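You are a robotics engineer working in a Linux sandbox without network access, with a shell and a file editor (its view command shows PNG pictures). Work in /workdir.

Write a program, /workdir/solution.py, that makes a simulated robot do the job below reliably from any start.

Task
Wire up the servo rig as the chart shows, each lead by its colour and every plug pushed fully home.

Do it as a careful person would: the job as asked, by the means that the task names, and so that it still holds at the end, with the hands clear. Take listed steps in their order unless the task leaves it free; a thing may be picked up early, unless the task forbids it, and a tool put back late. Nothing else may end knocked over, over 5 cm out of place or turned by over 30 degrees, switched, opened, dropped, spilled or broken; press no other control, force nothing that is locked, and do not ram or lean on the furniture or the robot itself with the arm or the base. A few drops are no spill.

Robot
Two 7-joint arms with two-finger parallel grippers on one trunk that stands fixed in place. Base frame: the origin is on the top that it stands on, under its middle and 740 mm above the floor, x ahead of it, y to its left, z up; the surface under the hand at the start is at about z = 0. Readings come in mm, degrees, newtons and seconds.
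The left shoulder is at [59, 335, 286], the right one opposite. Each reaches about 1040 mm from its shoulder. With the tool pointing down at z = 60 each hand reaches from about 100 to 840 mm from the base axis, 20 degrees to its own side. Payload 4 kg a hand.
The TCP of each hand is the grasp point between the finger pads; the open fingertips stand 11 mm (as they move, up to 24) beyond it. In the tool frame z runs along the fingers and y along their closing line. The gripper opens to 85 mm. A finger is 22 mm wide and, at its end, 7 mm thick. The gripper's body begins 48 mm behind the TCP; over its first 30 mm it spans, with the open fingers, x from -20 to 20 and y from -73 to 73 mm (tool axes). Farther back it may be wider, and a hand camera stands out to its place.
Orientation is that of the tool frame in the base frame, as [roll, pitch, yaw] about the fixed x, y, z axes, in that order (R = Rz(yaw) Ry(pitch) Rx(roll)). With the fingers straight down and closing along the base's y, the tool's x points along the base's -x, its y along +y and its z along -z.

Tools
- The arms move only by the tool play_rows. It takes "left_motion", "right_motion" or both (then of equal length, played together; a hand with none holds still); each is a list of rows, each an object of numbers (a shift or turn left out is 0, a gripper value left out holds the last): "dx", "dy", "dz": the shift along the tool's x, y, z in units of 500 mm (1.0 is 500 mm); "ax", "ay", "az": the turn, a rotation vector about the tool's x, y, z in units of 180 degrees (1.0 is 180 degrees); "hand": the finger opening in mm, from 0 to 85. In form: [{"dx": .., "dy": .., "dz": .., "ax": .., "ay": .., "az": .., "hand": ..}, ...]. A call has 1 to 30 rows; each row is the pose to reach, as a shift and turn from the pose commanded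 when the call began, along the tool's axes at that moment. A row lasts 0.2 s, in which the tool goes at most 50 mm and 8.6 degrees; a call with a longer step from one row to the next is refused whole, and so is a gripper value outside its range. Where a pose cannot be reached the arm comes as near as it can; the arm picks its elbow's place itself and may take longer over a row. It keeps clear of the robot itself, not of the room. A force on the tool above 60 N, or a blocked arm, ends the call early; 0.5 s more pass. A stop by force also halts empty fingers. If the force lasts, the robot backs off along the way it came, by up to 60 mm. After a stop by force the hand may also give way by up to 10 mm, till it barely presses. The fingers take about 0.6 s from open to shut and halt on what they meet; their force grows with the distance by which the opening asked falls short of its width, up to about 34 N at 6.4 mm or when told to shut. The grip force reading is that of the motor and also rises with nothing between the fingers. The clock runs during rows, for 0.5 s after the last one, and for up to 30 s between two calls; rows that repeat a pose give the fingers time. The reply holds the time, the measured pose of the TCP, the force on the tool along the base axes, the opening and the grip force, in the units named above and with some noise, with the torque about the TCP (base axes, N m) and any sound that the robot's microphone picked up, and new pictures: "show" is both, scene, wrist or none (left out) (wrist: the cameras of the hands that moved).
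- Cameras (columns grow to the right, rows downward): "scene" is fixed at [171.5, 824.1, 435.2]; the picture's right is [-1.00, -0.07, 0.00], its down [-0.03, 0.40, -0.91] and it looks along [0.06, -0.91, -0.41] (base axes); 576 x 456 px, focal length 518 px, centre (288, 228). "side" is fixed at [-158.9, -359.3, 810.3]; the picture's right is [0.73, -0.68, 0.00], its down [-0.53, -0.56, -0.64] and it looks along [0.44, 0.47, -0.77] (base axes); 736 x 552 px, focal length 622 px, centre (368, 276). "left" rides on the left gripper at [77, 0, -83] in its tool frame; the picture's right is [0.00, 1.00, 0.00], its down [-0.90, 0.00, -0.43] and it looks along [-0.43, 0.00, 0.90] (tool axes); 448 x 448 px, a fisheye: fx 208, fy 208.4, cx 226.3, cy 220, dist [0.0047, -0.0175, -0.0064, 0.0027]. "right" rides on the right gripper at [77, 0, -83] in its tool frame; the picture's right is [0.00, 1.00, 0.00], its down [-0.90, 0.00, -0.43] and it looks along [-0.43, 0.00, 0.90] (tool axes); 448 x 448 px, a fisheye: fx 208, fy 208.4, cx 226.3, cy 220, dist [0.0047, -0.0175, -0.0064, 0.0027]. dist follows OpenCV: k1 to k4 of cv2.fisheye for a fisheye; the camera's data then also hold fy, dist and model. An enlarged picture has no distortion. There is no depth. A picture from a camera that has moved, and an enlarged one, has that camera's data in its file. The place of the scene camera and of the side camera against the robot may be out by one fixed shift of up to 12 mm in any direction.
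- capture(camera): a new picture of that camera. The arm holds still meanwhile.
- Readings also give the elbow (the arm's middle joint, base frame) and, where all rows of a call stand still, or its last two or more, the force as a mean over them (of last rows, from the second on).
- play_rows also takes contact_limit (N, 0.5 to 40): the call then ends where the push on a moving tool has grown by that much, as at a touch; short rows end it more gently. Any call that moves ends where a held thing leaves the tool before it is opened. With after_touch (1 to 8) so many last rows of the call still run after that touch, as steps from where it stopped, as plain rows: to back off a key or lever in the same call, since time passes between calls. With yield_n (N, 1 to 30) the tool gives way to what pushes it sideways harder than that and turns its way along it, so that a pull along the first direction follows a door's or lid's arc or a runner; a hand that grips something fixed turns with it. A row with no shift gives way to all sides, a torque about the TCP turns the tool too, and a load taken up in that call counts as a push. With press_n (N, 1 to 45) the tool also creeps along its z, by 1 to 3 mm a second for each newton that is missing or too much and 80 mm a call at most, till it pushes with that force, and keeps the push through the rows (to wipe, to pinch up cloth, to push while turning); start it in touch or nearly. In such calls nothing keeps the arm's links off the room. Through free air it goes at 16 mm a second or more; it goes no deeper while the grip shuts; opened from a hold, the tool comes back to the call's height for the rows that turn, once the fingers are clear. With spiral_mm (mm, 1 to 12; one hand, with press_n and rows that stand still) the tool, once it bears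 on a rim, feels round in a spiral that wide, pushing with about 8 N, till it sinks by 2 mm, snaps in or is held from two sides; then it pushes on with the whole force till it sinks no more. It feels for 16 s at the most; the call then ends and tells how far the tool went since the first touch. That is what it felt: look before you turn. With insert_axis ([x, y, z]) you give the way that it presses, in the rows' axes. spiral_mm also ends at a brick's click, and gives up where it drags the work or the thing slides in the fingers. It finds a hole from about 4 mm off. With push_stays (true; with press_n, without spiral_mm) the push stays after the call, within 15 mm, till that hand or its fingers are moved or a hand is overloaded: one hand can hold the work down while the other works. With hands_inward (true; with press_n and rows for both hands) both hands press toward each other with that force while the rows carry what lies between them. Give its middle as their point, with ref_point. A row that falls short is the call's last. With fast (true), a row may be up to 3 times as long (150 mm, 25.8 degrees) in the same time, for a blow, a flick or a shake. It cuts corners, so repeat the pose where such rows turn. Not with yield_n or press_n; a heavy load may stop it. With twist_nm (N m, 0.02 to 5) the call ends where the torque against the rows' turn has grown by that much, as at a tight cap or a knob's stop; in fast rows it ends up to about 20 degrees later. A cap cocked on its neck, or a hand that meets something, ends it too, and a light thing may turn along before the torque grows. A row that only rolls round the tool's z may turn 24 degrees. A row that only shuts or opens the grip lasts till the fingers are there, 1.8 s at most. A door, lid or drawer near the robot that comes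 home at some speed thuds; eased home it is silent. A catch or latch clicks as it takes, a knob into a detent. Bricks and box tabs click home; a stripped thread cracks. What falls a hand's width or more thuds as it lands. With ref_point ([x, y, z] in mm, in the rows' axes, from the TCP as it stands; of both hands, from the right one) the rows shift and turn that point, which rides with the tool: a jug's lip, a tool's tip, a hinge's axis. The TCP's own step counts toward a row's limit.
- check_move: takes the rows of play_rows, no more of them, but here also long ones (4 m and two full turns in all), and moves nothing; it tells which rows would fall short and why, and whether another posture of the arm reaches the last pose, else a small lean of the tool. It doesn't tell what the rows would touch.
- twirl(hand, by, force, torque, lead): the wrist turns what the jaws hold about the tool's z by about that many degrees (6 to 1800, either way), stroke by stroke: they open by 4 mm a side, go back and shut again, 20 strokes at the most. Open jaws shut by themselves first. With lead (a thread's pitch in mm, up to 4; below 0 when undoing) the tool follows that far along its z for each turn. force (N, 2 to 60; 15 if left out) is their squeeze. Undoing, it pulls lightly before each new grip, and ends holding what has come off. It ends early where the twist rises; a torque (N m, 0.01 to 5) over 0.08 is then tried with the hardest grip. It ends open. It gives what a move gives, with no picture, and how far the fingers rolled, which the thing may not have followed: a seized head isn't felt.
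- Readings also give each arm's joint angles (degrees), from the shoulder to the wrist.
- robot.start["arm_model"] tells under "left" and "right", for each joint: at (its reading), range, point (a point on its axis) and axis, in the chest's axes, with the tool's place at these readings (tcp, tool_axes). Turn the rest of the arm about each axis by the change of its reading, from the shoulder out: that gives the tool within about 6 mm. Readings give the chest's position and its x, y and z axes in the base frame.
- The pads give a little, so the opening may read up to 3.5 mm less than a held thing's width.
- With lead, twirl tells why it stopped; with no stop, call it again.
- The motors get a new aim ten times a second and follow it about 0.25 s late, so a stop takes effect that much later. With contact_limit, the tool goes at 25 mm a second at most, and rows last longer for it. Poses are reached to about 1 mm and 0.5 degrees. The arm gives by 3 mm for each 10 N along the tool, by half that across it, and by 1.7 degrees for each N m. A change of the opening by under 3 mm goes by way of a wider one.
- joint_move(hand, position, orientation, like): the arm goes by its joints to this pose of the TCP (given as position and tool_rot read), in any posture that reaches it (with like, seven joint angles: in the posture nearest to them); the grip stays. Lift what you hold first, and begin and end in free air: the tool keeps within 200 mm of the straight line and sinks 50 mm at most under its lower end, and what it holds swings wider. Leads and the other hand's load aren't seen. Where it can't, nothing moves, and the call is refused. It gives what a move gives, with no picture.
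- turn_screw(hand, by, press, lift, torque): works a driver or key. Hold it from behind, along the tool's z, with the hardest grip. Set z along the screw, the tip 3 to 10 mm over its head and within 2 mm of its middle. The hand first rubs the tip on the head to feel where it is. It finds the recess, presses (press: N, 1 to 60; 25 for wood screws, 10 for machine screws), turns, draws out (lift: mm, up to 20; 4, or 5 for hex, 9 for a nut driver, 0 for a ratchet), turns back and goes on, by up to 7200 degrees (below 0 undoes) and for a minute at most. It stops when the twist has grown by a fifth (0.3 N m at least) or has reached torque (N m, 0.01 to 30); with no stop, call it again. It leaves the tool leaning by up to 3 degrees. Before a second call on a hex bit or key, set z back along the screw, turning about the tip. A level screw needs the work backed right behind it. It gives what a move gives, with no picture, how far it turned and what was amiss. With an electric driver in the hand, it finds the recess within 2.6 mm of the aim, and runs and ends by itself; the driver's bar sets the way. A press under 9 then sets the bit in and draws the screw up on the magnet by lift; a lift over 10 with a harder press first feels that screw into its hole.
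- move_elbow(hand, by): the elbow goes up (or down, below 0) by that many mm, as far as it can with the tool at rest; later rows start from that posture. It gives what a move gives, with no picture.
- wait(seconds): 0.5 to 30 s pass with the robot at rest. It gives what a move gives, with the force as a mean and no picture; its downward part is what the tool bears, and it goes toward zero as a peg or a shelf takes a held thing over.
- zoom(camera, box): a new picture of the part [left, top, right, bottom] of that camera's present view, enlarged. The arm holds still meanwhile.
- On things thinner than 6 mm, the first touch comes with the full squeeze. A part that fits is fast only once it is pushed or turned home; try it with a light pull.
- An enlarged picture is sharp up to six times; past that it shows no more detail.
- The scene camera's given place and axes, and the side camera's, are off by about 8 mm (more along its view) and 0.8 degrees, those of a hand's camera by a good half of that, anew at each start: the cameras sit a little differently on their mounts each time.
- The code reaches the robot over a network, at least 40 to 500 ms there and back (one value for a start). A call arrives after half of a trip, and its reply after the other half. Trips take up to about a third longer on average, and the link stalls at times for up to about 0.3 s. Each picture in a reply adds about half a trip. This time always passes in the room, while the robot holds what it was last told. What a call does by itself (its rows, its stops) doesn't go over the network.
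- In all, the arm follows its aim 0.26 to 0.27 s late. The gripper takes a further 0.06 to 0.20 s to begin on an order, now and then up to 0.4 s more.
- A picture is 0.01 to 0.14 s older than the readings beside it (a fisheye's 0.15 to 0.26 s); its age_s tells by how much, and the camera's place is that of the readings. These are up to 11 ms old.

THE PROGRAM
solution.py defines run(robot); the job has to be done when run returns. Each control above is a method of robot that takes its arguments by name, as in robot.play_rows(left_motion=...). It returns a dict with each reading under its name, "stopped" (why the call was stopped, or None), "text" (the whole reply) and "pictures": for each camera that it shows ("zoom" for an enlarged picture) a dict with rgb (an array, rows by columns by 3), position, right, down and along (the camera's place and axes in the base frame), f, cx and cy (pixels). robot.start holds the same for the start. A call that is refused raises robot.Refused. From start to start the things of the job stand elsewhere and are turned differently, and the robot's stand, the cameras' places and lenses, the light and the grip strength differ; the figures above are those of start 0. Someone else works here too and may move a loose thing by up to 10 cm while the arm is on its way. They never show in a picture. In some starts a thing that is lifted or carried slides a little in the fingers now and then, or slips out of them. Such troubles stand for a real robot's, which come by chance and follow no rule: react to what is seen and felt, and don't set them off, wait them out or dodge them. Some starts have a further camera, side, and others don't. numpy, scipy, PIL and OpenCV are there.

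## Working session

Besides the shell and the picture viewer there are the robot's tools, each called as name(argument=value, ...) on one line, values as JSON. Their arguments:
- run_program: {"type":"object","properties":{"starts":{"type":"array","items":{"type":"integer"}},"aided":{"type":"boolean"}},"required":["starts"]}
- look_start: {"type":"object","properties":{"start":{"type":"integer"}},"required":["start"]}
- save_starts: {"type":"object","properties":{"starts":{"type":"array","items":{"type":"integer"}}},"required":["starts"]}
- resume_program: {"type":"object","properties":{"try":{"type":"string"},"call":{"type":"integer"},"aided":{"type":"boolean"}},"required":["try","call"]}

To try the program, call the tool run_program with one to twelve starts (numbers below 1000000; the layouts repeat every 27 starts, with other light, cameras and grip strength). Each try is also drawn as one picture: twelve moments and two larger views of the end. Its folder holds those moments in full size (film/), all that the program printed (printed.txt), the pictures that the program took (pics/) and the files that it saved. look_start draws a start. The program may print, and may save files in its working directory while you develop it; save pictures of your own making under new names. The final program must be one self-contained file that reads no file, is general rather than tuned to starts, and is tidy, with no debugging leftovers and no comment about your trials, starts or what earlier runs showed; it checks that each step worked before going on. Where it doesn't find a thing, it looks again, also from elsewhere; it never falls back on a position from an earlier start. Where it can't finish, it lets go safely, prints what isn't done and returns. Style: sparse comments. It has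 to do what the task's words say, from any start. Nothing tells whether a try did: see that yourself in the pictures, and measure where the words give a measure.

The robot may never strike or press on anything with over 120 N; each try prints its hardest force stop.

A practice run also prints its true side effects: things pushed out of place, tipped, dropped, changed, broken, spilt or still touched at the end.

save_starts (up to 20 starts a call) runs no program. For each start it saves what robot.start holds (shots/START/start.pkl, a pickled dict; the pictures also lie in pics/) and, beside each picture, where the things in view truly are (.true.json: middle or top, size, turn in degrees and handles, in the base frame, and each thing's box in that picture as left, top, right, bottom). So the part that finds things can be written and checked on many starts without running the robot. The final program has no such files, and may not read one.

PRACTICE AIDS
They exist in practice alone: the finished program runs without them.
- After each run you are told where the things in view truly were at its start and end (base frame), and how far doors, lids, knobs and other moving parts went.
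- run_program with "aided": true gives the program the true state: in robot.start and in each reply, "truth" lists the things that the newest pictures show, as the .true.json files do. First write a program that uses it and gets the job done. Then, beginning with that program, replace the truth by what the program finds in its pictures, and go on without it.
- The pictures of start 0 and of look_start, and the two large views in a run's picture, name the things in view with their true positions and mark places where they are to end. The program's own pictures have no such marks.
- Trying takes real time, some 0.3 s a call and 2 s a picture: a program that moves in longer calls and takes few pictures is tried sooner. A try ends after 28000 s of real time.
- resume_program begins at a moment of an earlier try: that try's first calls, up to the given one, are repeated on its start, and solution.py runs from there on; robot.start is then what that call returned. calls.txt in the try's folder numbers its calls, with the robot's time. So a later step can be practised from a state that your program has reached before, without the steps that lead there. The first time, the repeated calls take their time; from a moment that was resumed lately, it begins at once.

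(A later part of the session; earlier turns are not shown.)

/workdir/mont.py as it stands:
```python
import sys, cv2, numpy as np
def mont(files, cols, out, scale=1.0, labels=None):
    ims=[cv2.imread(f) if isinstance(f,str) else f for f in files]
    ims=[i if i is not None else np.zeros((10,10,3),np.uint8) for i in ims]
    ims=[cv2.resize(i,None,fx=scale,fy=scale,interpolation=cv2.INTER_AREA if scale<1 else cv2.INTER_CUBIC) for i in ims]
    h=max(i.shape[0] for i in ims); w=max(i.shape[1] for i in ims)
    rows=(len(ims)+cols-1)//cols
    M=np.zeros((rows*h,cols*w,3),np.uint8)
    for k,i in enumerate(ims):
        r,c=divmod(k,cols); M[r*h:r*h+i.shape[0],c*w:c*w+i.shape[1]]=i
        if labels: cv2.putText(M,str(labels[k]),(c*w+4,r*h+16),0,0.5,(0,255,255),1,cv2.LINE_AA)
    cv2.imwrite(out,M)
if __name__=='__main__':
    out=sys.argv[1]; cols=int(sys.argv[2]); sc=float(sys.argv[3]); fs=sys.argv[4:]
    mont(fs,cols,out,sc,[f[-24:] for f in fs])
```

View /workdir/v/a.png

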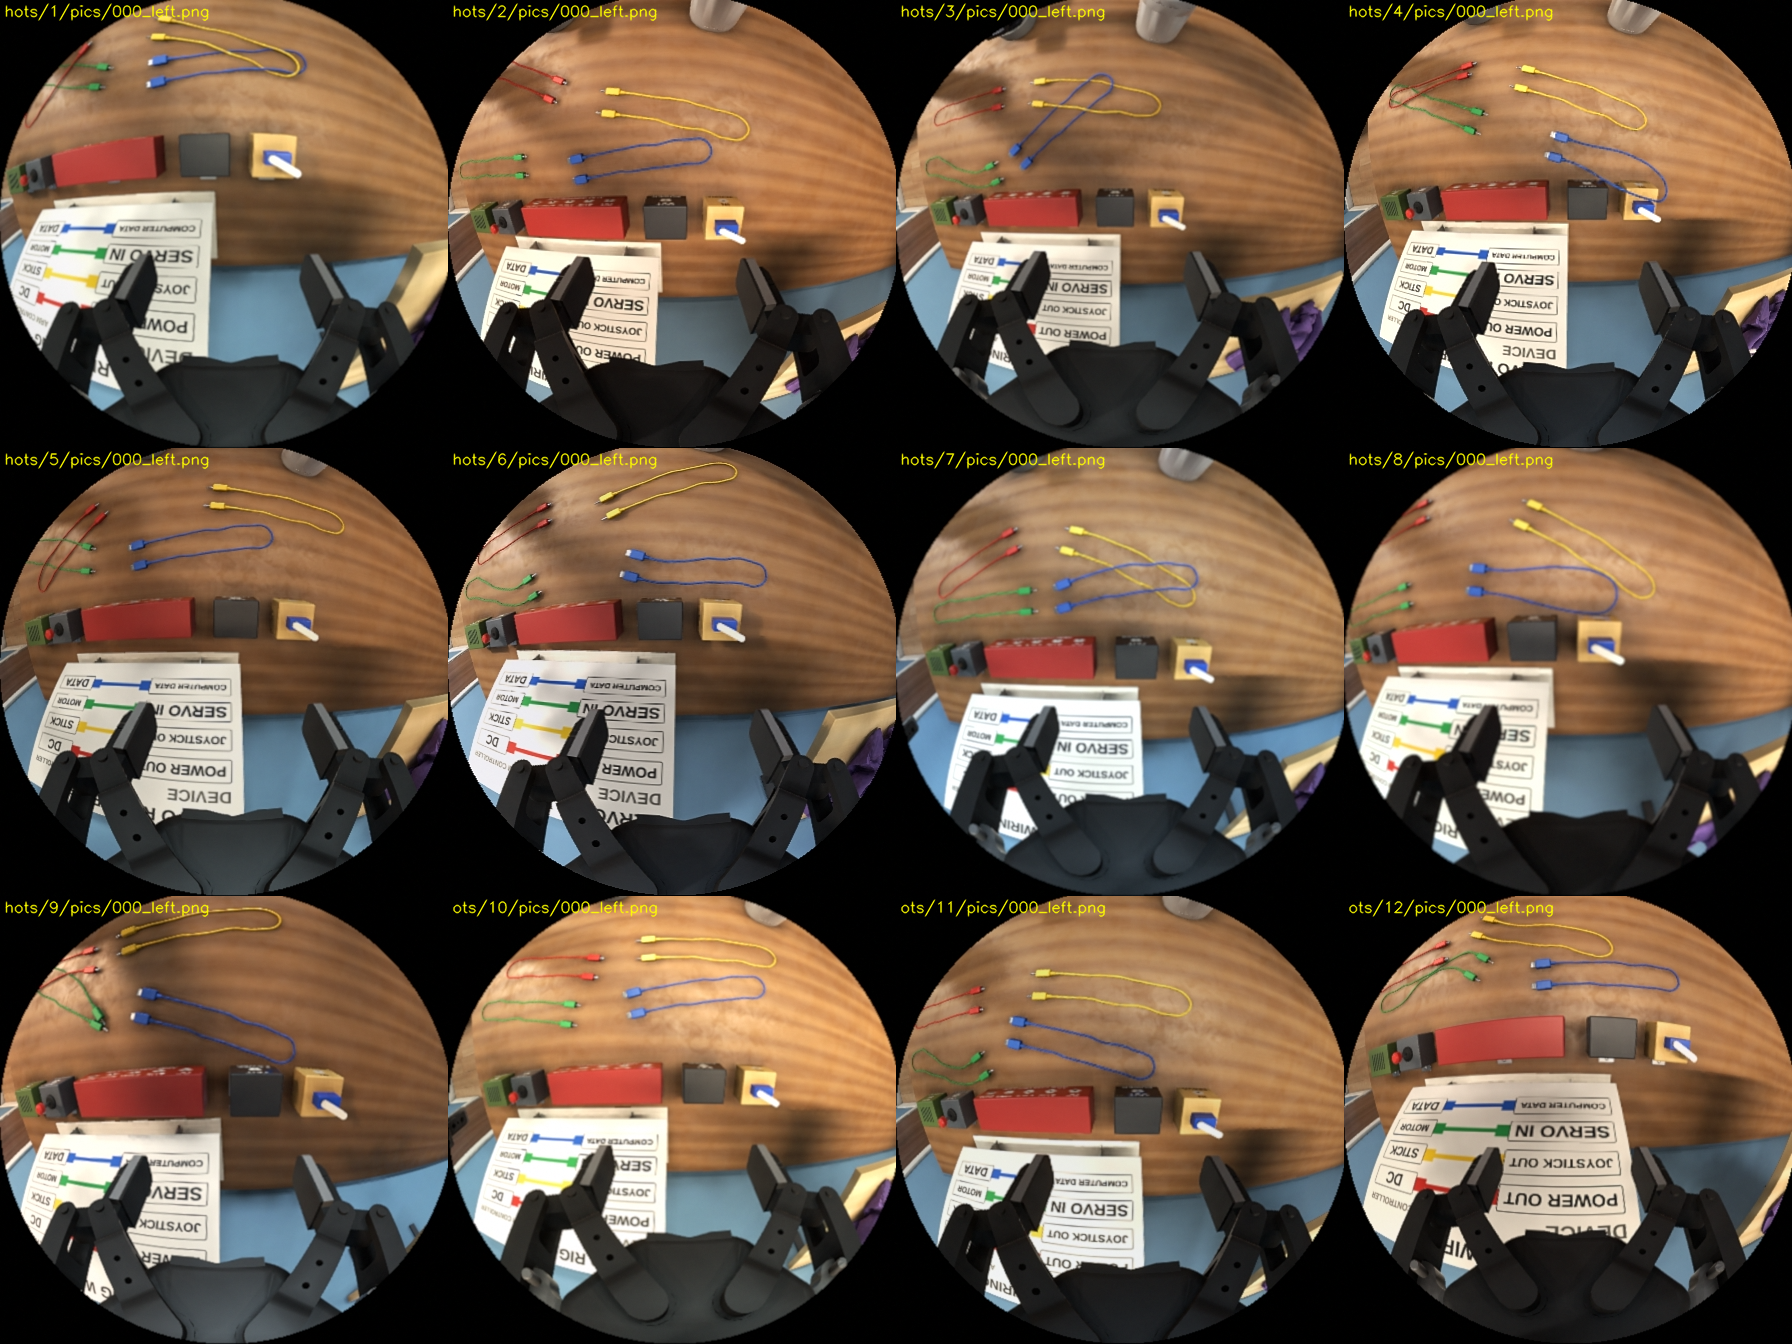

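```bash
cd /workdir; python3 mont.py v/a.png 3 0.85 $(for i in 1 2 3 4 5 6 7 8 9 10 11 12; do echo shots/$i/pics/000_side.png; done)
python3 - <<'E'
import pickle,json,glob
for i in range(40):
    s=pickle.load(open(f'shots/{i}/start.pkl','rb'))
    T={}
    for f in glob.glob(f'shots/{i}/pics/*.true.json'):
        for t in json.load(open(f))['things']:
            T[(t['name'],tuple(t.get('centre',t.get('top',[]))))]=t
    print(i,list(s['pictures']),s['left_position'],s['right_position'],s['left_tool_rot'],s['right_tool_rot'],s['chest position'])
    print('    ',' '.join(f"{k[0][0]}{[int(x) for x in k[1]]}/{t.get('yaw')},{t.get('tilt')}" for k,t in sorted(T.items()) if 'plug' in k[0]))
    print('    ',[(k,t.get('yaw')) for k,t in T.items() if 'plug' not in k[0] and 'lead' not in k[0]])
E
```

```text
0 ['scene', 'right', 'left', 'side'] [416.7, 194.1, 343.4] [364.3, -93.4, 355.7] [-180.0, 0.0, -180.0] [180.0, 0.0, -180.0] [0.0, -0.1, 285.8]
     b[273, 193, 7]/166.0,90 b[316, 183, 7]/166.0,90 g[273, 24, 7]/-17.0,90 g[315, 11, 7]/-10.0,90 r[176, -120, 7]/20.0,89 r[216, -101, 7]/23.0,90 y[186, 57, 7]/-175.0,90 y[230, 61, 7]/-175.0,90
     [(('wiring chart', (580.0, 98.0, 161.0)), -88.0), (('purple t-shirt', (567.0, 550.0, 345.0)), None)]
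1 ['scene', 'right', 'left', 'side'] [510.0, 275.8, 300.6] [443.8, -120.1, 272.6] [-180.0, 0.0, -180.0] [180.0, 0.0, -180.0] [-0.0, -0.1, 285.8]
     b[299, 155, 7]/-178.0,90 b[344, 152, 7]/-174.0,90 g[283, 33, 7]/-23.0,90 g[324, 15, 7]/-16.0,90 r[172, -49, 7]/27.0,90 r[214, -29, 7]/38.0,90 y[200, 157, 7]/155.0,90 y[244, 147, 7]/164.0,90
     [(('wiring chart', (638.0, 43.0, 161.0)), -89.0), (('purple t-shirt', (618.0, 550.0, 345.0)), None)]
2 ['scene', 'right', 'left', 'side'] [384.7, 251.5, 319.0] [440.3, -132.9, 309.5] [-180.0, 0.0, 180.0] [-180.0, 0.0, 180.0] [0.1, 0.0, 285.7]
     b[362, 59, 7]/-173.0,90 b[405, 65, 7]/-173.0,90 g[339, -100, 7]/-5.0,90 g[383, -104, 7]/-5.0,90 r[188, 24, 7]/-33.0,90 r[225, 0, 7]/-33.0,90 y[235, 140, 7]/168.0,90 y[278, 131, 7]/168.0,90
     [(('wiring chart', (632.0, 16.0, 161.0)), -91.0), (('purple t-shirt', (617.0, 550.0, 345.0)), None), (('light switch rocker', (734.0, -450.0, 403.0)), None)]
3 ['scene', 'right', 'left', 'side'] [384.7, 252.1, 368.6] [425.8, -173.4, 319.0] [180.0, 0.0, -179.9] [-180.0, 0.0, -180.0] [0.1, -0.0, 285.6]
     b[341, 6, 7]/-143.0,90 b[376, 33, 7]/-144.0,90 g[372, -73, 7]/16.0,90 g[414, -61, 7]/16.0,90 r[185, -36, 7]/-3.0,90 r[229, -38, 7]/-3.0,90 y[189, 74, 7]/177.0,90 y[241, 70, 7]/166.0,90
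     [(('wiring chart', (642.0, 40.0, 161.0)), -90.0), (('purple t-shirt', (617.0, 550.0, 345.0)), None), (('light switch rocker', (734.0, -450.0, 403.0)), None)]
4 ['scene', 'right', 'left', 'side'] [411.4, 205.3, 358.5] [426.1, -172.7, 347.8] [180.0, 0.0, -179.9] [-180.0, 0.0, 180.0] [0.0, -0.1, 285.8]
     b[353, 188, 7]/162.0,90 b[395, 175, 7]/162.0,90 g[285, 12, 7]/-24.0,90 g[324, -9, 7]/-28.0,90 r[169, -17, 7]/6.0,90 r[192, -27, 7]/0.0,90 y[204, 120, 7]/160.0,90 y[245, 105, 7]/160.0,90
     [(('wiring chart', (625.0, -10.0, 161.0)), -91.0), (('purple t-shirt', (617.0, 550.0, 345.0)), None), (('light switch rocker', (734.0, -450.0, 403.0)), None)]
5 ['scene', 'right', 'left', 'side'] [424.6, 176.6, 341.3] [473.1, -267.3, 306.2] [180.0, 0.0, 180.0] [180.0, 0.0, 180.0] [0.1, -0.2, 285.8]
     b[278, -6, 7]/-173.0,90 b[321, -1, 7]/-173.0,90 g[254, -136, 7]/-27.0,90 g[311, -141, 7]/-13.0,90 r[156, -135, 7]/24.0,90 r[190, -103, 7]/31.0,90 y[164, 156, 7]/174.0,90 y[208, 151, 7]/174.0,90
     [(('light switch rocker', (684.0, -500.0, 403.0)), None), (('wiring chart', (593.0, -10.0, 161.0)), -90.0), (('purple t-shirt', (567.0, 500.0, 345.0)), None)]
6 ['scene', 'right', 'left', 'side'] [473.1, 268.2, 335.9] [438.4, -139.4, 272.6] [-180.0, 0.1, -179.9] [180.0, 0.0, -180.0] [-0.0, 0.1, 285.8]
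     b[359, 195, 7]/162.0,90 b[401, 182, 7]/162.0,90 g[373, -63, 7]/18.0,90 g[415, -49, 7]/18.0,90 r[207, -23, 7]/8.0,90 r[251, -17, 7]/8.0,90 y[227, 130, 7]/-158.0,90 y[268, 146, 7]/-158.0,90
     [(('wiring chart', (633.0, 56.0, 161.0)), -92.0), (('purple t-shirt', (617.0, 550.0, 345.0)), None), (('light switch rocker', (734.0, -450.0, 403.0)), None)]
7 ['scene', 'right', 'left', 'side'] [406.5, 215.5, 319.9] [450.7, -91.3, 311.6] [-179.9, 0.1, -180.0] [180.0, 0.0, 180.0] [0.0, 0.2, 285.8]
     b[336, 99, 7]/-163.0,90 b[383, 99, 7]/-167.0,90 g[342, 18, 7]/-1.0,90 g[386, 17, 7]/-1.0,90 r[209, -21, 7]/15.0,90 r[251, -10, 7]/15.0,90 y[230, 125, 7]/161.0,90 y[270, 107, 7]/159.0,90
     [(('wiring chart', (642.0, 40.0, 161.0)), -90.0), (('purple t-shirt', (618.0, 550.0, 345.0)), None)]
8 ['scene', 'right', 'left', 'side'] [449.6, 305.7, 299.1] [425.5, -174.5, 355.9] [180.0, 0.1, -179.9] [-180.0, 0.0, -180.0] [0.1, 0.1, 285.9]
     b[350, 136, 7]/168.0,90 b[393, 127, 7]/168.0,90 g[352, -65, 7]/3.0,90 g[396, -63, 7]/3.0,90 r[167, -10, 7]/1.0,90 r[211, -9, 7]/1.0,90 y[239, 239, 7]/148.0,90 y[276, 216, 7]/148.0,90
     [(('purple t-shirt', (617.0, 550.0, 345.0)), None), (('wiring chart', (629.0, 56.0, 161.0)), -90.0), (('light switch rocker', (734.0, -450.0, 403.0)), None)]
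9 ['scene', 'right', 'left', 'side'] [450.3, 92.8, 271.9] [427.9, -335.2, 357.3] [-180.0, 0.0, 180.0] [180.0, 0.1, -180.0] [-0.2, -0.0, 285.8]
     b[314, -32, 7]/160.0,90 b[355, -47, 7]/160.0,90 g[333, -137, 7]/-58.0,90 g[354, -140, 7]/-33.0,90 r[188, -166, 7]/-8.0,90 r[235, -158, 7]/-15.0,89 y[175, -81, 7]/-173.0,90 y[218, -75, 7]/-173.0,90
     [(('wiring chart', (630.0, -124.0, 161.0)), -88.0), (('light switch rocker', (734.0, -550.0, 403.0)), None), (('purple t-shirt', (617.0, 450.0, 345.0)), None)]
10 ['scene', 'right', 'left', 'side'] [439.0, 136.3, 336.9] [428.4, -167.3, 296.8] [-180.0, 0.0, 180.0] [-180.0, 0.0, -180.0] [-0.1, -0.0, 285.8]
     b[299, 54, 7]/-169.0,90 b[342, 62, 7]/-169.0,90 g[307, -83, 7]/-15.0,90 g[349, -94, 7]/-15.0,90 r[209, -31, 7]/-16.0,90 r[252, -43, 7]/-16.0,90 y[181, 78, 7]/-178.0,90 y[225, 80, 7]/-178.0,90
     [(('wiring chart', (625.0, -91.0, 161.0)), -90.0), (('purple t-shirt', (617.0, 500.0, 345.0)), None)]
11 ['scene', 'right', 'left', 'side'] [405.1, 217.8, 294.4] [366.7, -83.5, 339.2] [-179.9, 0.1, -180.0] [-180.0, 0.0, 180.0] [-0.1, -0.1, 285.8]
     b[314, 23, 7]/162.0,90 b[356, 9, 7]/162.0,90 g[371, -90, 7]/22.0,90 g[411, -74, 7]/22.0,90 r[227, -83, 7]/-4.0,90 r[271, -86, 7]/-4.0,90 y[228, 71, 7]/171.0,90 y[271, 64, 7]/171.0,90
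     [(('wiring chart', (642.0, 40.0, 161.0)), -90.0), (('purple t-shirt', (618.0, 550.0, 345.0)), None)]
12 ['scene', 'right', 'left', 'side'] [539.3, 65.6, 305.7] [439.3, -319.8, 313.0] [180.0, 0.0, 180.0] [-180.0, 0.0, -180.0] [0.2, 0.0, 285.8]
     b[340, 21, 7]/-177.0,90 b[383, 23, 7]/-177.0,90 g[309, -96, 7]/-38.0,90 g[344, -123, 7]/-38.0,90 r[241, -204, 7]/1.0,90 r[285, -204, 7]/1.0,90 y[209, -94, 7]/149.0,90 y[246, -117, 7]/149.0,90
     [(('wiring chart', (631.0, -61.0, 161.0)), -91.0), (('light switch rocker', (734.0, -550.0, 403.0)), None), (('purple t-shirt', (618.0, 450.0, 345.0)), None)]
13 ['scene', 'right', 'left', 'side'] [402.9, 221.9, 350.5] [434.1, -152.4, 308.2] [180.0, 0.0, -179.9] [180.0, 0.0, -180.0] [-0.0, 0.2, 286.0]
     b[282, 84, 7]/-172.0,90 b[326, 90, 7]/-172.0,90 g[299, -83, 7]/-13.0,90 g[342, -92, 7]/-14.0,90 r[207, -73, 7]/-2.0,90 r[249, -84, 7]/-10.0,90 y[232, 157, 7]/170.0,90 y[275, 150, 7]/170.0,90
     [(('wiring chart', (629.0, 28.0, 161.0)), -89.0), (('purple t-shirt', (617.0, 550.0, 345.0)), None)]
14 ['scene', 'right', 'left', 'side'] [478.8, 257.2, 322.9] [437.3, -142.2, 318.7] [-180.0, 0.0, 180.0] [-180.0, 0.0, 180.0] [0.0, 0.1, 285.7]
     b[281, 42, 7]/-152.0,90 b[320, 62, 7]/-152.0,90 g[294, -68, 7]/-19.0,90 g[336, -82, 7]/-19.0,90 r[190, 21, 7]/-34.0,90 r[227, -4, 7]/-34.0,90 y[158, 202, 7]/156.0,90 y[198, 185, 7]/156.0,90
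     [(('wiring chart', (578.0, 46.0, 161.0)), -90.0), (('purple t-shirt', (568.0, 550.0, 345.0)), None), (('light switch rocker', (684.0, -450.0, 403.0)), None)]
15 ['scene', 'right', 'left', 'side'] [446.2, 110.4, 274.8] [430.1, -331.9, 306.6] [-180.0, 0.0, -180.0] [-180.0, 0.0, -180.0] [0.1, -0.0, 285.7]
     b[361, 94, 7]/-158.0,90 b[402, 110, 7]/-158.0,90 g[349, -199, 7]/11.0,90 g[392, -190, 7]/11.0,90 r[214, -99, 7]/4.0,90 r[258, -96, 7]/4.0,90 y[223, 80, 7]/-170.0,90 y[266, 88, 7]/-170.0,90
     [(('wiring chart', (627.0, -47.0, 161.0)), -89.0), (('purple t-shirt', (618.0, 450.0, 345.0)), None)]
16 ['scene', 'right', 'left', 'side'] [401.1, 225.1, 302.3] [433.4, -153.1, 350.1] [-180.0, 0.0, -179.9] [-180.0, 0.0, -180.0] [0.0, 0.1, 285.6]
     b[359, 157, 7]/149.0,90 b[397, 134, 7]/149.0,90 g[334, -46, 7]/-24.0,90 g[377, -53, 7]/-19.0,90 r[210, 16, 7]/12.0,90 r[250, 18, 7]/-6.0,90 y[239, 151, 7]/-170.0,90 y[282, 158, 7]/-170.0,90
     [(('wiring chart', (634.0, 97.0, 161.0)), -91.0), (('purple t-shirt', (617.0, 550.0, 345.0)), None), (('light switch rocker', (734.0, -450.0, 403.0)), None)]
17 ['scene', 'right', 'left', 'side'] [383.3, 253.8, 363.4] [430.8, -160.4, 276.6] [180.0, 0.0, -179.9] [-180.0, 0.0, 180.0] [-0.1, -0.0, 285.8]
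     b[365, 140, 7]/-148.0,90 b[402, 163, 7]/-148.0,90 g[291, -5, 7]/17.0,90 g[333, 8, 7]/17.0,90 r[175, -54, 7]/23.0,90 r[216, -37, 7]/23.0,90 y[189, 61, 7]/-172.0,90 y[232, 67, 7]/-172.0,90
     [(('wiring chart', (634.0, 97.0, 161.0)), -92.0), (('purple t-shirt', (617.0, 550.0, 345.0)), None), (('light switch rocker', (734.0, -450.0, 403.0)), None)]
18 ['scene', 'right', 'left', 'side'] [418.3, 191.3, 338.0] [366.6, -84.9, 357.3] [-179.9, 0.1, -180.0] [179.9, 0.1, 180.0] [0.2, 0.0, 286.0]
     b[322, 184, 7]/161.0,90 b[364, 170, 7]/161.0,90 g[316, 29, 7]/-2.0,90 g[360, 27, 7]/-2.0,90 r[198, -79, 7]/1.0,90 r[242, -78, 7]/1.0,90 y[181, 13, 7]/150.0,90 y[219, -9, 7]/150.0,90
     [(('wiring chart', (637.0, 25.0, 161.0)), -90.0), (('purple t-shirt', (618.0, 550.0, 345.0)), None)]
19 ['scene', 'right', 'left', 'side'] [477.9, 258.5, 267.7] [440.7, -131.8, 347.3] [180.0, 0.0, 180.0] [180.0, 0.0, 180.0] [0.0, -0.1, 285.7]
     b[364, 87, 7]/-161.0,90 b[405, 102, 7]/-161.0,90 g[361, -51, 7]/-30.0,90 g[400, -69, 7]/-34.0,90 r[162, 18, 7]/19.0,90 r[204, 32, 7]/19.0,90 y[248, 224, 7]/178.0,90 y[291, 221, 7]/-178.0,89
     [(('wiring chart', (642.0, 40.0, 161.0)), -90.0), (('purple t-shirt', (618.0, 550.0, 345.0)), None), (('light switch rocker', (734.0, -450.0, 403.0)), None)]
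20 ['scene', 'right', 'left', 'side'] [496.2, 221.9, 279.0] [433.6, -152.9, 322.6] [180.0, 0.1, -179.9] [-180.0, 0.0, 180.0] [-0.1, 0.2, 285.9]
     b[364, 118, 7]/-169.0,90 b[406, 128, 7]/-168.0,90 g[348, 2, 7]/0.0,90 g[392, 2, 7]/0.0,90 r[250, -105, 7]/-27.0,90 r[289, -125, 7]/-27.0,90 y[216, 185, 7]/153.0,90 y[271, 179, 7]/150.0,90
     [(('wiring chart', (641.0, -26.0, 161.0)), -90.0), (('purple t-shirt', (617.0, 550.0, 345.0)), None)]
21 ['scene', 'right', 'left', 'side'] [436.2, 145.3, 267.3] [501.8, -209.4, 297.4] [180.0, 0.0, -180.0] [180.0, 0.1, 180.0] [0.1, -0.1, 285.9]
     b[290, 58, 7]/-175.0,90 b[334, 61, 7]/-175.0,90 g[305, -160, 7]/4.0,90 g[349, -157, 7]/4.0,90 r[163, -68, 7]/12.0,90 r[206, -59, 7]/12.0,90 y[186, 47, 7]/-172.0,90 y[229, 53, 7]/-172.0,90
     [(('wiring chart', (587.0, -16.0, 161.0)), -89.0), (('purple t-shirt', (567.0, 500.0, 345.0)), None)]
22 ['scene', 'right', 'left', 'side'] [403.0, 221.3, 286.4] [367.6, -78.7, 332.4] [180.0, 0.0, 180.0] [180.0, 0.0, 180.0] [0.0, -0.1, 285.7]
     b[367, 101, 7]/-172.0,90 b[411, 107, 7]/-172.0,90 g[300, -3, 7]/-5.0,90 g[330, -4, 7]/-9.0,90 r[299, -121, 7]/-1.0,90 r[344, -122, 7]/-2.0,90 y[197, -14, 7]/-171.0,90 y[240, -7, 7]/-171.0,90
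     [(('wiring chart', (642.0, 40.0, 161.0)), -90.0), (('purple t-shirt', (618.0, 550.0, 345.0)), None)]
23 ['scene', 'right', 'left', 'side'] [429.8, 163.3, 269.8] [401.9, -224.1, 362.4] [180.0, 0.0, 180.0] [-180.0, 0.0, 180.0] [0.0, 0.1, 285.8]
     b[338, 11, 7]/175.0,90 b[382, 7, 7]/175.0,90 g[325, -142, 7]/2.0,90 g[369, -142, 7]/0.0,90 r[237, -19, 7]/10.0,90 r[280, -11, 7]/10.0,90 y[298, 144, 7]/-178.0,90 y[342, 146, 7]/-178.0,90
     [(('wiring chart', (636.0, -20.0, 161.0)), -89.0), (('purple t-shirt', (617.0, 500.0, 345.0)), None)]
24 ['scene', 'right', 'left', 'side'] [509.2, 278.4, 292.4] [436.9, -143.6, 286.6] [-180.0, 0.1, 180.0] [-180.0, 0.0, -180.0] [-0.1, 0.1, 285.9]
     b[371, 155, 7]/-178.0,90 b[415, 157, 7]/-178.0,90 g[353, -147, 7]/29.0,90 g[392, -125, 7]/29.0,90 r[325, 44, 7]/4.0,90 r[369, 47, 7]/4.0,90 y[257, 232, 7]/-170.0,90 y[300, 239, 7]/-170.0,90
     [(('wiring chart', (633.0, 71.0, 161.0)), -88.0), (('purple t-shirt', (618.0, 550.0, 345.0)), None), (('light switch rocker', (734.0, -450.0, 403.0)), None)]
25 ['scene', 'right', 'left', 'side'] [443.7, 120.1, 319.0] [446.1, -309.8, 341.0] [180.0, 0.0, 180.0] [180.0, 0.0, -180.0] [0.1, 0.2, 285.7]
     b[357, 55, 7]/-149.0,89 b[395, 77, 7]/-149.0,90 g[348, -121, 7]/-4.0,90 g[391, -124, 7]/-4.0,90 r[291, -219, 7]/12.0,90 r[334, -210, 7]/12.0,90 y[202, -95, 7]/154.0,90 y[242, -114, 7]/154.0,90
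     [(('wiring chart', (640.0, -38.0, 161.0)), -90.0), (('purple t-shirt', (618.0, 450.0, 345.0)), None)]
26 ['scene', 'right', 'left', 'side'] [440.9, 130.9, 276.7] [513.6, -306.5, 271.5] [-180.0, 0.0, -180.0] [180.0, 0.1, -180.0] [-0.1, -0.0, 285.9]
     b[364, 66, 7]/-172.0,90 b[407, 69, 7]/-172.0,90 g[299, -81, 7]/1.0,90 g[343, -80, 7]/1.0,90 r[225, -216, 7]/0.0,90 r[269, -216, 7]/0.0,90 y[253, 82, 7]/169.0,90 y[297, 82, 7]/179.0,90
     [(('wiring chart', (633.0, -48.0, 161.0)), -91.0), (('purple t-shirt', (617.0, 450.0, 345.0)), None)]
27 ['scene', 'right', 'left', 'side'] [405.4, 217.1, 312.9] [437.9, -140.2, 287.2] [-180.0, 0.0, -180.0] [180.0, 0.0, -180.0] [-0.1, -0.0, 285.7]
     b[273, 193, 7]/166.0,90 b[316, 183, 7]/166.0,90 g[273, 23, 7]/-17.0,90 g[315, 11, 7]/-10.0,90 r[175, -120, 7]/20.0,89 r[216, -101, 7]/23.0,90 y[186, 57, 7]/-175.0,90 y[230, 61, 7]/-175.0,90
     [(('wiring chart', (580.0, 97.0, 161.0)), -88.0), (('purple t-shirt', (568.0, 550.0, 345.0)), None)]
28 ['scene', 'right', 'left', 'side'] [521.4, 268.1, 281.3] [367.1, -82.6, 329.6] [-180.0, 0.0, -179.9] [180.0, 0.0, -180.0] [0.2, -0.1, 285.8]
     b[299, 155, 7]/-178.0,90 b[344, 152, 7]/-174.0,90 g[283, 33, 7]/-22.0,90 g[324, 15, 7]/-16.0,90 r[172, -49, 7]/27.0,90 r[214, -29, 7]/38.0,90 y[200, 158, 7]/155.0,90 y[244, 147, 7]/164.0,90
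     [(('wiring chart', (638.0, 43.0, 161.0)), -89.0), (('purple t-shirt', (617.0, 550.0, 345.0)), None)]
29 ['scene', 'right', 'left', 'side'] [475.8, 262.5, 273.2] [443.4, -122.2, 284.8] [180.0, 0.0, 180.0] [-180.0, 0.0, 180.0] [0.0, 0.0, 285.8]
     b[362, 59, 7]/-173.0,90 b[405, 65, 7]/-173.0,90 g[339, -100, 7]/-5.0,90 g[383, -104, 7]/-5.0,90 r[188, 24, 7]/-33.0,90 r[225, 0, 7]/-33.0,90 y[235, 140, 7]/168.0,90 y[278, 131, 7]/168.0,90
     [(('wiring chart', (632.0, 16.0, 161.0)), -91.0), (('purple t-shirt', (617.0, 550.0, 345.0)), None)]
30 ['scene', 'right', 'left', 'side'] [494.4, 226.0, 268.3] [506.4, -197.8, 289.0] [-180.0, 0.1, -180.0] [-180.0, 0.1, 180.0] [0.0, -0.0, 285.6]
     b[341, 6, 7]/-143.0,90 b[376, 33, 7]/-144.0,90 g[372, -73, 7]/16.0,90 g[414, -61, 7]/16.0,90 r[185, -36, 7]/-3.0,90 r[229, -38, 7]/-3.0,90 y[189, 74, 7]/177.0,90 y[241, 69, 7]/166.0,90
     [(('wiring chart', (642.0, 40.0, 161.0)), -90.0), (('purple t-shirt', (618.0, 550.0, 345.0)), None)]
31 ['scene', 'right', 'left', 'side'] [403.7, 220.5, 288.0] [448.7, -99.6, 318.5] [180.0, 0.0, 180.0] [-180.0, 0.0, -180.0] [-0.1, 0.1, 285.7]
     b[354, 188, 7]/162.0,90 b[395, 175, 7]/162.0,90 g[285, 11, 7]/-24.0,90 g[324, -9, 7]/-28.0,90 r[169, -17, 7]/6.0,90 r[192, -27, 7]/0.0,90 y[204, 120, 7]/160.0,90 y[245, 105, 7]/160.0,90
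     [(('wiring chart', (625.0, -10.0, 161.0)), -91.0), (('purple t-shirt', (618.0, 550.0, 345.0)), None)]
32 ['scene', 'right', 'left', 'side'] [429.5, 164.3, 338.8] [403.9, -220.2, 368.9] [-180.0, 0.0, 180.0] [180.0, 0.1, 180.0] [-0.2, 0.1, 285.9]
     b[278, -6, 7]/-173.0,90 b[321, -1, 7]/-173.0,90 g[254, -136, 7]/-27.0,90 g[311, -141, 7]/-13.0,90 r[156, -135, 7]/24.0,90 r[190, -103, 7]/31.0,90 y[165, 156, 7]/174.0,90 y[208, 151, 7]/174.0,90
     [(('wiring chart', (592.0, -10.0, 161.0)), -90.0), (('purple t-shirt', (568.0, 500.0, 345.0)), None)]
33 ['scene', 'right', 'left', 'side'] [449.3, 305.8, 284.4] [448.2, -102.4, 281.3] [180.0, 0.1, -179.9] [180.0, 0.0, 180.0] [0.0, -0.0, 285.8]
     b[359, 195, 7]/162.0,90 b[401, 182, 7]/162.0,90 g[373, -63, 7]/18.0,90 g[415, -49, 7]/18.0,90 r[207, -23, 7]/8.0,90 r[251, -17, 7]/8.0,90 y[227, 130, 7]/-158.0,90 y[268, 146, 7]/-158.0,90
     [(('wiring chart', (633.0, 56.0, 161.0)), -92.0), (('purple t-shirt', (617.0, 550.0, 345.0)), None)]
34 ['scene', 'right', 'left', 'side'] [417.7, 192.0, 261.6] [364.7, -92.1, 366.7] [-180.0, 0.0, -180.0] [-180.0, 0.0, -180.0] [0.0, 0.0, 285.7]
     b[336, 99, 7]/-163.0,90 b[383, 99, 7]/-167.0,90 g[342, 18, 7]/-1.0,90 g[386, 17, 7]/-1.0,90 r[209, -21, 7]/15.0,90 r[251, -10, 7]/15.0,90 y[230, 125, 7]/161.0,90 y[270, 107, 7]/159.0,90
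     [(('wiring chart', (642.0, 40.0, 161.0)), -90.0), (('purple t-shirt', (618.0, 550.0, 345.0)), None)]
35 ['scene', 'right', 'left', 'side'] [411.9, 204.1, 358.5] [368.1, -76.9, 351.4] [-180.0, 0.0, 180.0] [-179.9, 0.1, 180.0] [-0.1, -0.0, 285.8]
     b[350, 136, 7]/168.0,90 b[393, 127, 7]/168.0,90 g[352, -65, 7]/3.0,90 g[396, -63, 7]/3.0,90 r[167, -10, 7]/1.0,90 r[211, -9, 7]/1.0,90 y[239, 239, 7]/148.0,90 y[276, 216, 7]/148.0,90
     [(('wiring chart', (629.0, 56.0, 161.0)), -90.0), (('purple t-shirt', (617.0, 550.0, 345.0)), None)]
36 ['scene', 'right', 'left', 'side'] [540.3, 59.3, 286.1] [447.8, -308.1, 366.3] [180.0, 0.0, -179.9] [180.0, 0.1, 180.0] [-0.0, -0.2, 285.8]
     b[314, -32, 7]/160.0,90 b[355, -47, 7]/160.0,90 g[333, -137, 7]/-58.0,90 g[354, -140, 7]/-33.0,90 r[188, -166, 7]/-8.0,90 r[235, -158, 7]/-15.0,89 y[175, -81, 7]/-173.0,90 y[218, -75, 7]/-173.0,90
     [(('wiring chart', (630.0, -124.0, 161.0)), -88.0), (('light switch rocker', (734.0, -550.0, 403.0)), None), (('purple t-shirt', (617.0, 450.0, 345.0)), None)]
37 ['scene', 'right', 'left', 'side'] [425.9, 172.8, 263.4] [425.6, -174.5, 358.8] [-180.0, 0.0, -179.9] [180.0, 0.0, 180.0] [0.1, 0.2, 285.8]
     b[299, 54, 7]/-169.0,90 b[342, 62, 7]/-169.0,90 g[307, -83, 7]/-15.0,90 g[349, -94, 7]/-15.0,90 r[209, -31, 7]/-16.0,90 r[252, -43, 7]/-16.0,90 y[181, 78, 7]/-178.0,90 y[225, 80, 7]/-178.0,90
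     [(('wiring chart', (625.0, -91.0, 161.0)), -90.0), (('purple t-shirt', (617.0, 500.0, 345.0)), None)]
38 ['scene', 'right', 'left', 'side'] [395.5, 234.4, 334.3] [435.3, -147.6, 296.4] [-180.0, 0.0, 180.0] [180.0, 0.0, 180.0] [-0.1, -0.2, 285.9]
     b[314, 23, 7]/162.0,90 b[356, 10, 7]/162.0,90 g[371, -90, 7]/22.0,90 g[411, -73, 7]/22.0,90 r[227, -83, 7]/-4.0,90 r[271, -86, 7]/-4.0,90 y[228, 71, 7]/171.0,90 y[271, 64, 7]/171.0,90
     [(('wiring chart', (642.0, 40.0, 161.0)), -90.0), (('purple t-shirt', (617.0, 550.0, 345.0)), None)]
39 ['scene', 'right', 'left', 'side'] [538.0, 76.8, 305.4] [491.7, -343.4, 307.0] [-180.0, 0.0, -179.9] [-180.0, 0.1, -180.0] [-0.1, -0.1, 285.8]
     b[340, 21, 7]/-177.0,90 b[383, 23, 7]/-177.0,90 g[309, -96, 7]/-38.0,90 g[344, -123, 7]/-38.0,90 r[241, -204, 7]/1.0,90 r[285, -204, 7]/1.0,90 y[209, -94, 7]/149.0,90 y[246, -117, 7]/149.0,90
     [(('wiring chart', (631.0, -60.0, 161.0)), -91.0), (('purple t-shirt', (617.0, 450.0, 345.0)), None)]
```

View /workdir/v/a.png

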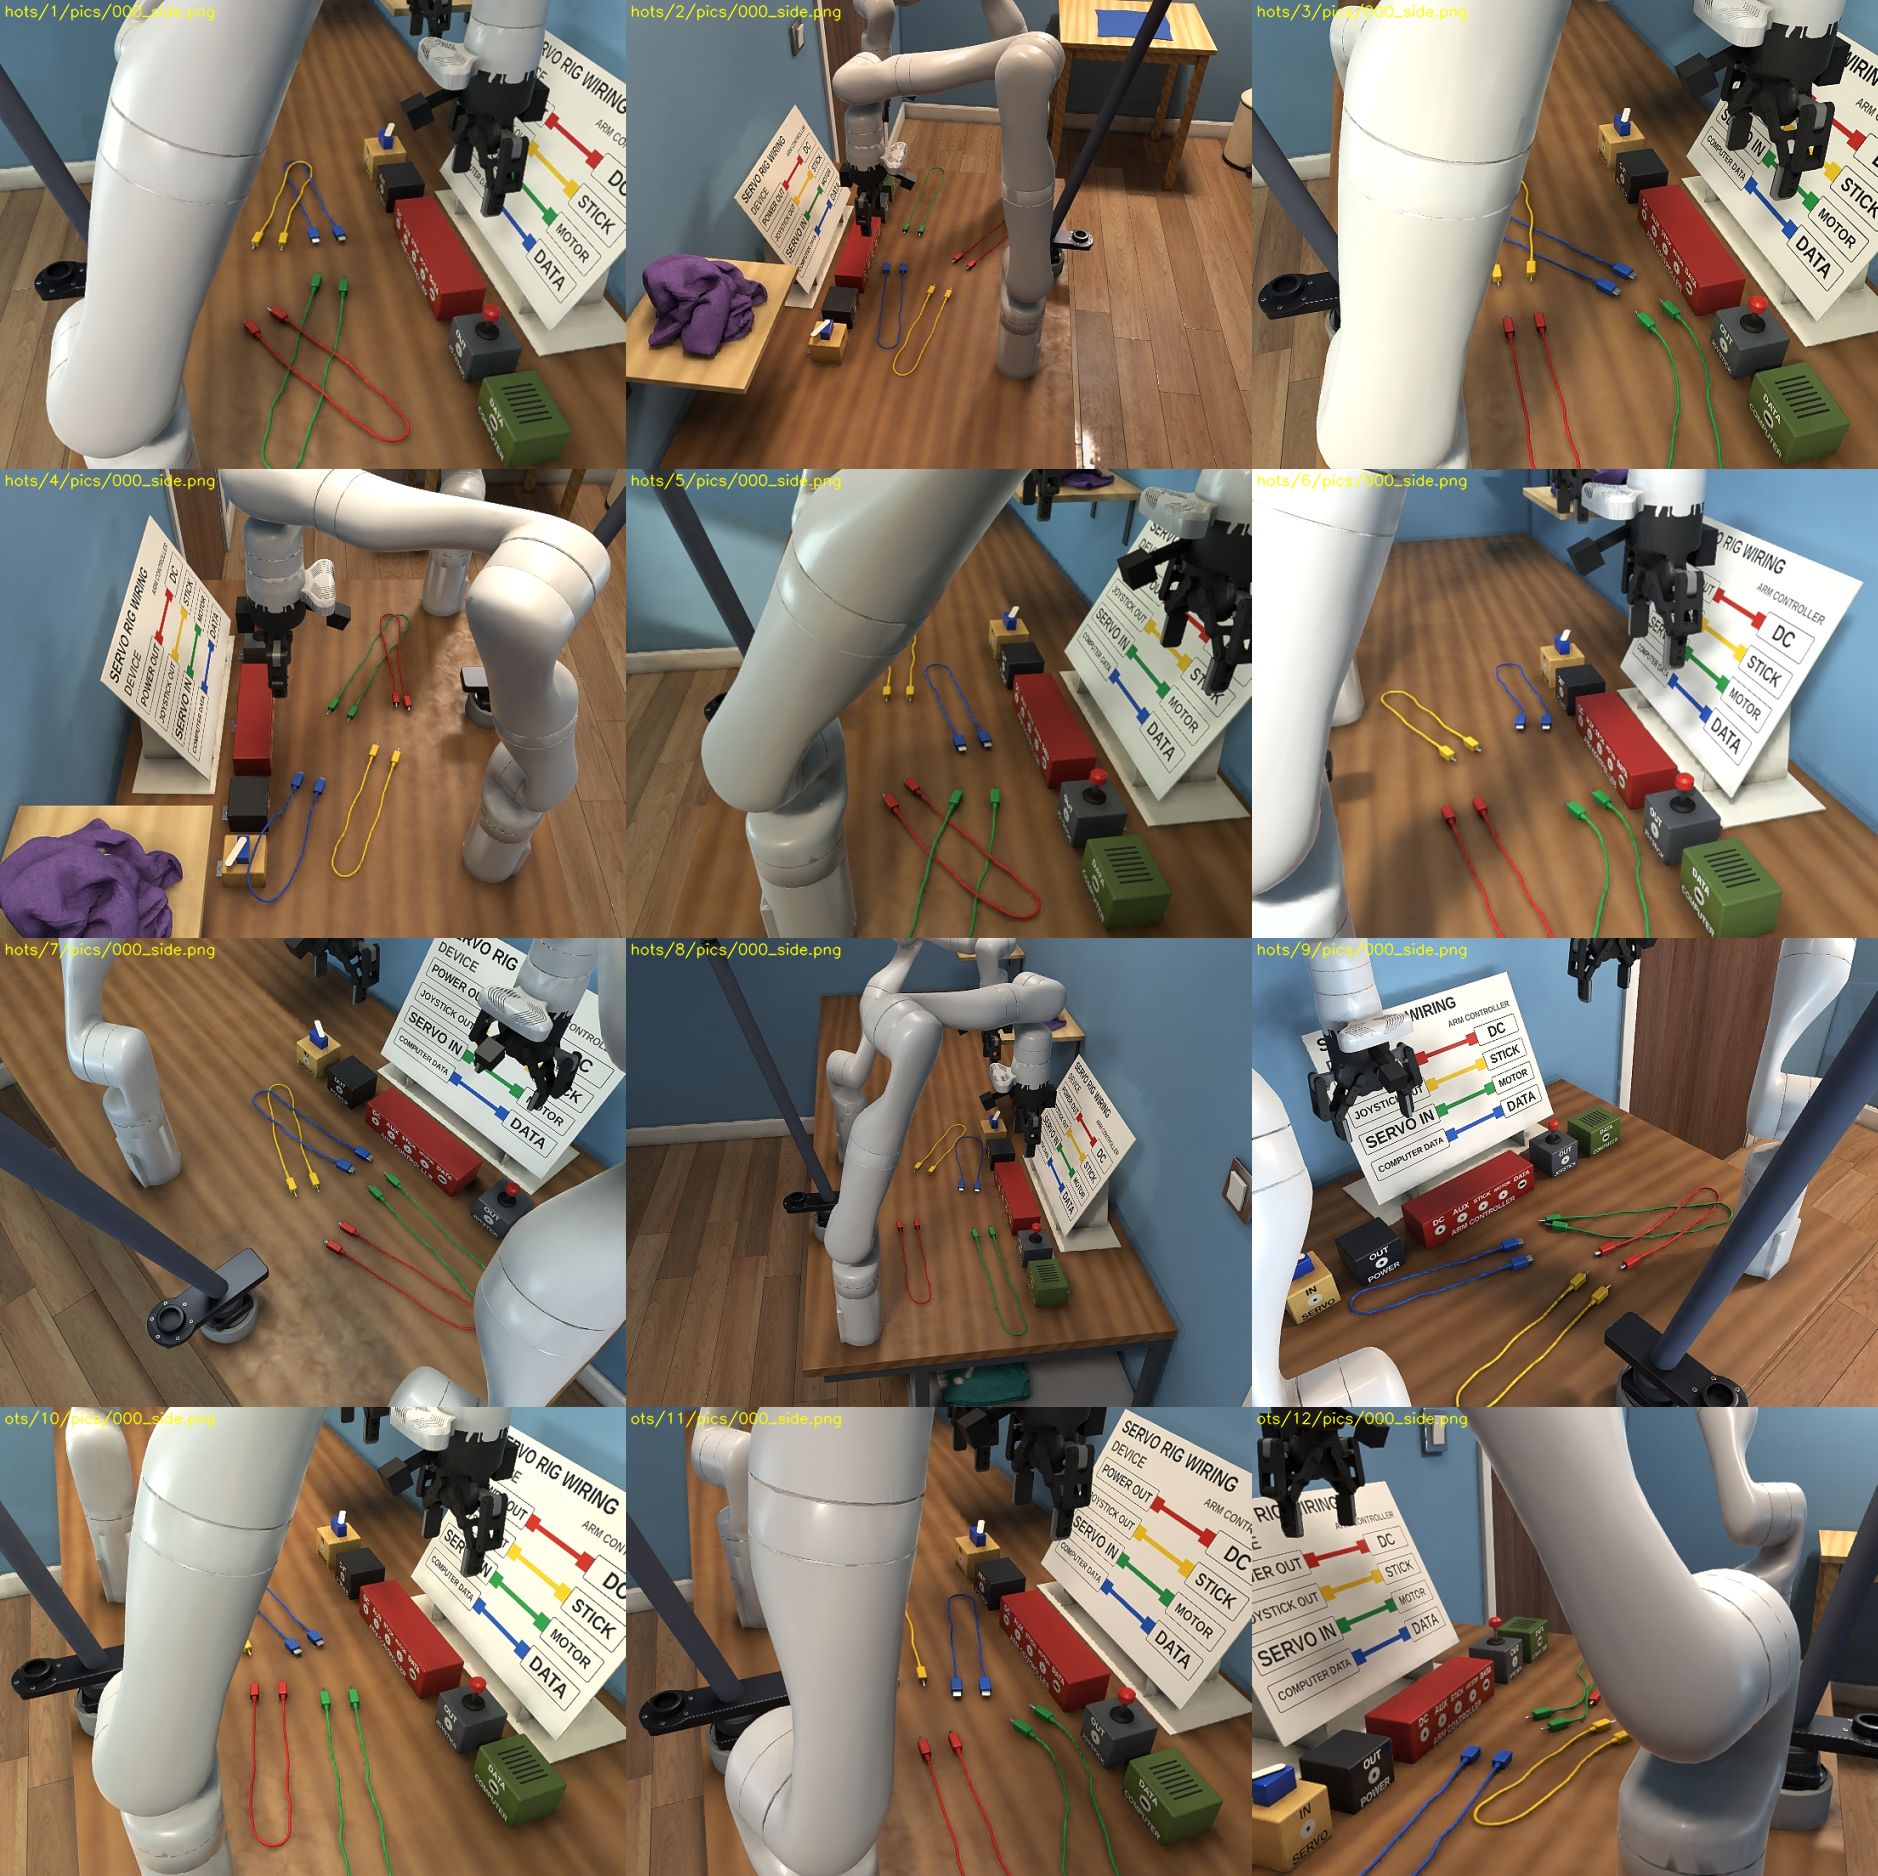

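```bash
cd /workdir; cat > base.py <<'E'
import numpy as np, cv2, pickle
from scipy.spatial.transform import Rotation as Rot
DOWN = np.diag([-1.0, 1.0, -1.0])
def rz(d): return Rot.from_euler('z', d, degrees=True).as_matrix()
def ry(d): return Rot.from_euler('y', d, degrees=True).as_matrix()
def rx(d): return Rot.from_euler('x', d, degrees=True).as_matrix()
class Bot:
    def __init__(s, robot):
        s.r = robot; s.last = robot.start; s.n = 0
    def pose(s, h):
        return np.array(s.last[h+'_position'], float), Rot.from_euler('xyz', s.last[h+'_tool_rot'], degrees=True).as_matrix()
    def rows(s, h, p, R=None, hand=None, step=40, astep=8, hold=0):
        p0, R0 = s.pose(h)
        if R is None: R = R0
        d = R0.T @ (np.array(p, float)-p0); a = Rot.from_matrix(R0.T @ R).as_rotvec(degrees=True)
        n = int(max(1, np.ceil(np.linalg.norm(d)/step), np.ceil(np.linalg.norm(a)/astep)))
        rows = []
        for i in list(range(1, n+1))+[n]*hold:
            t = i/n
            row = dict(zip(('dx','dy','dz','ax','ay','az'), map(float, np.r_[d*t/500, a*t/180])))
            if hand is not None: row['hand'] = float(hand)
            rows.append(row)
        return rows
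    def go(s, h, p, R=None, hand=None, step=40, astep=8, hold=0, **kw):
        rows = s.rows(h, p, R, hand, step, astep, hold)
        s.last = s.r.play_rows(**{h+'_motion': rows}, **kw)
        if s.last['stopped']: print('stopped', s.last['stopped'])
        return s.last
    def save(s, name, r):
        pickle.dump(r, open(name+'.pkl', 'wb'))
    def cap(s, h, name):
        r = s.r.capture(camera=h); s.save(name, r); return r
    def zoom(s, h, box, name):
        r = s.r.zoom(camera=h, box=box); s.save(name, r); return r
E
cat base.py > solution.py; cat >> solution.py <<'E'
def run(robot):
    b = Bot(robot)
    print(robot.start.get('truth'))
    b.go('right', [300, -330, 300], DOWN)
    b.go('left', [330, 100, 200], DOWN)
    print(b.last['text'])
    b.go('left', [330, 100, 90], DOWN, hand=40)
    print(b.last['text'])
    r = b.cap('left', 'c0'); print(r['text'])
    r = b.zoom('left', [126, 150, 326, 350], 'z0'); print(r['text']); print({k:v for k,v in r['pictures']['zoom'].items() if k!='rgb'}, r['pictures']['zoom']['rgb'].shape)
    b.go('left', [330, 100, 120], ry(-35)@DOWN, hand=85)
    r = b.cap('left', 'c1')
    r = b.zoom('left', [100, 100, 350, 300], 'z1'); print({k:v for k,v in r['pictures']['zoom'].items() if k!='rgb'}, r['pictures']['zoom']['rgb'].shape)
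    b.go('left', [295, 190, 60], rz(-100)@DOWN, hand=85)
    r = b.cap('left', 'c2')
    r = b.zoom('left', [150, 130, 300, 280], 'z2')
    b.go('left', [300, 190, 100], rz(-20)@DOWN, hand=85)
    b.go('left', [270, 30, 50], rz(0)@DOWN, hand=85)
    r = b.cap('left', 'c3')
    r = b.zoom('left', [150, 100, 330, 280], 'z3')
    b.go('left', [250, 30, 150], rz(0)@DOWN, hand=0, hold=3)
    r = b.cap('left', 'c4')
    b.go('left', [250, 60, 280], ry(-45)@DOWN, hand=85, hold=3)
    r = b.cap('left', 'c5')
E
```

```text
(no output)
```

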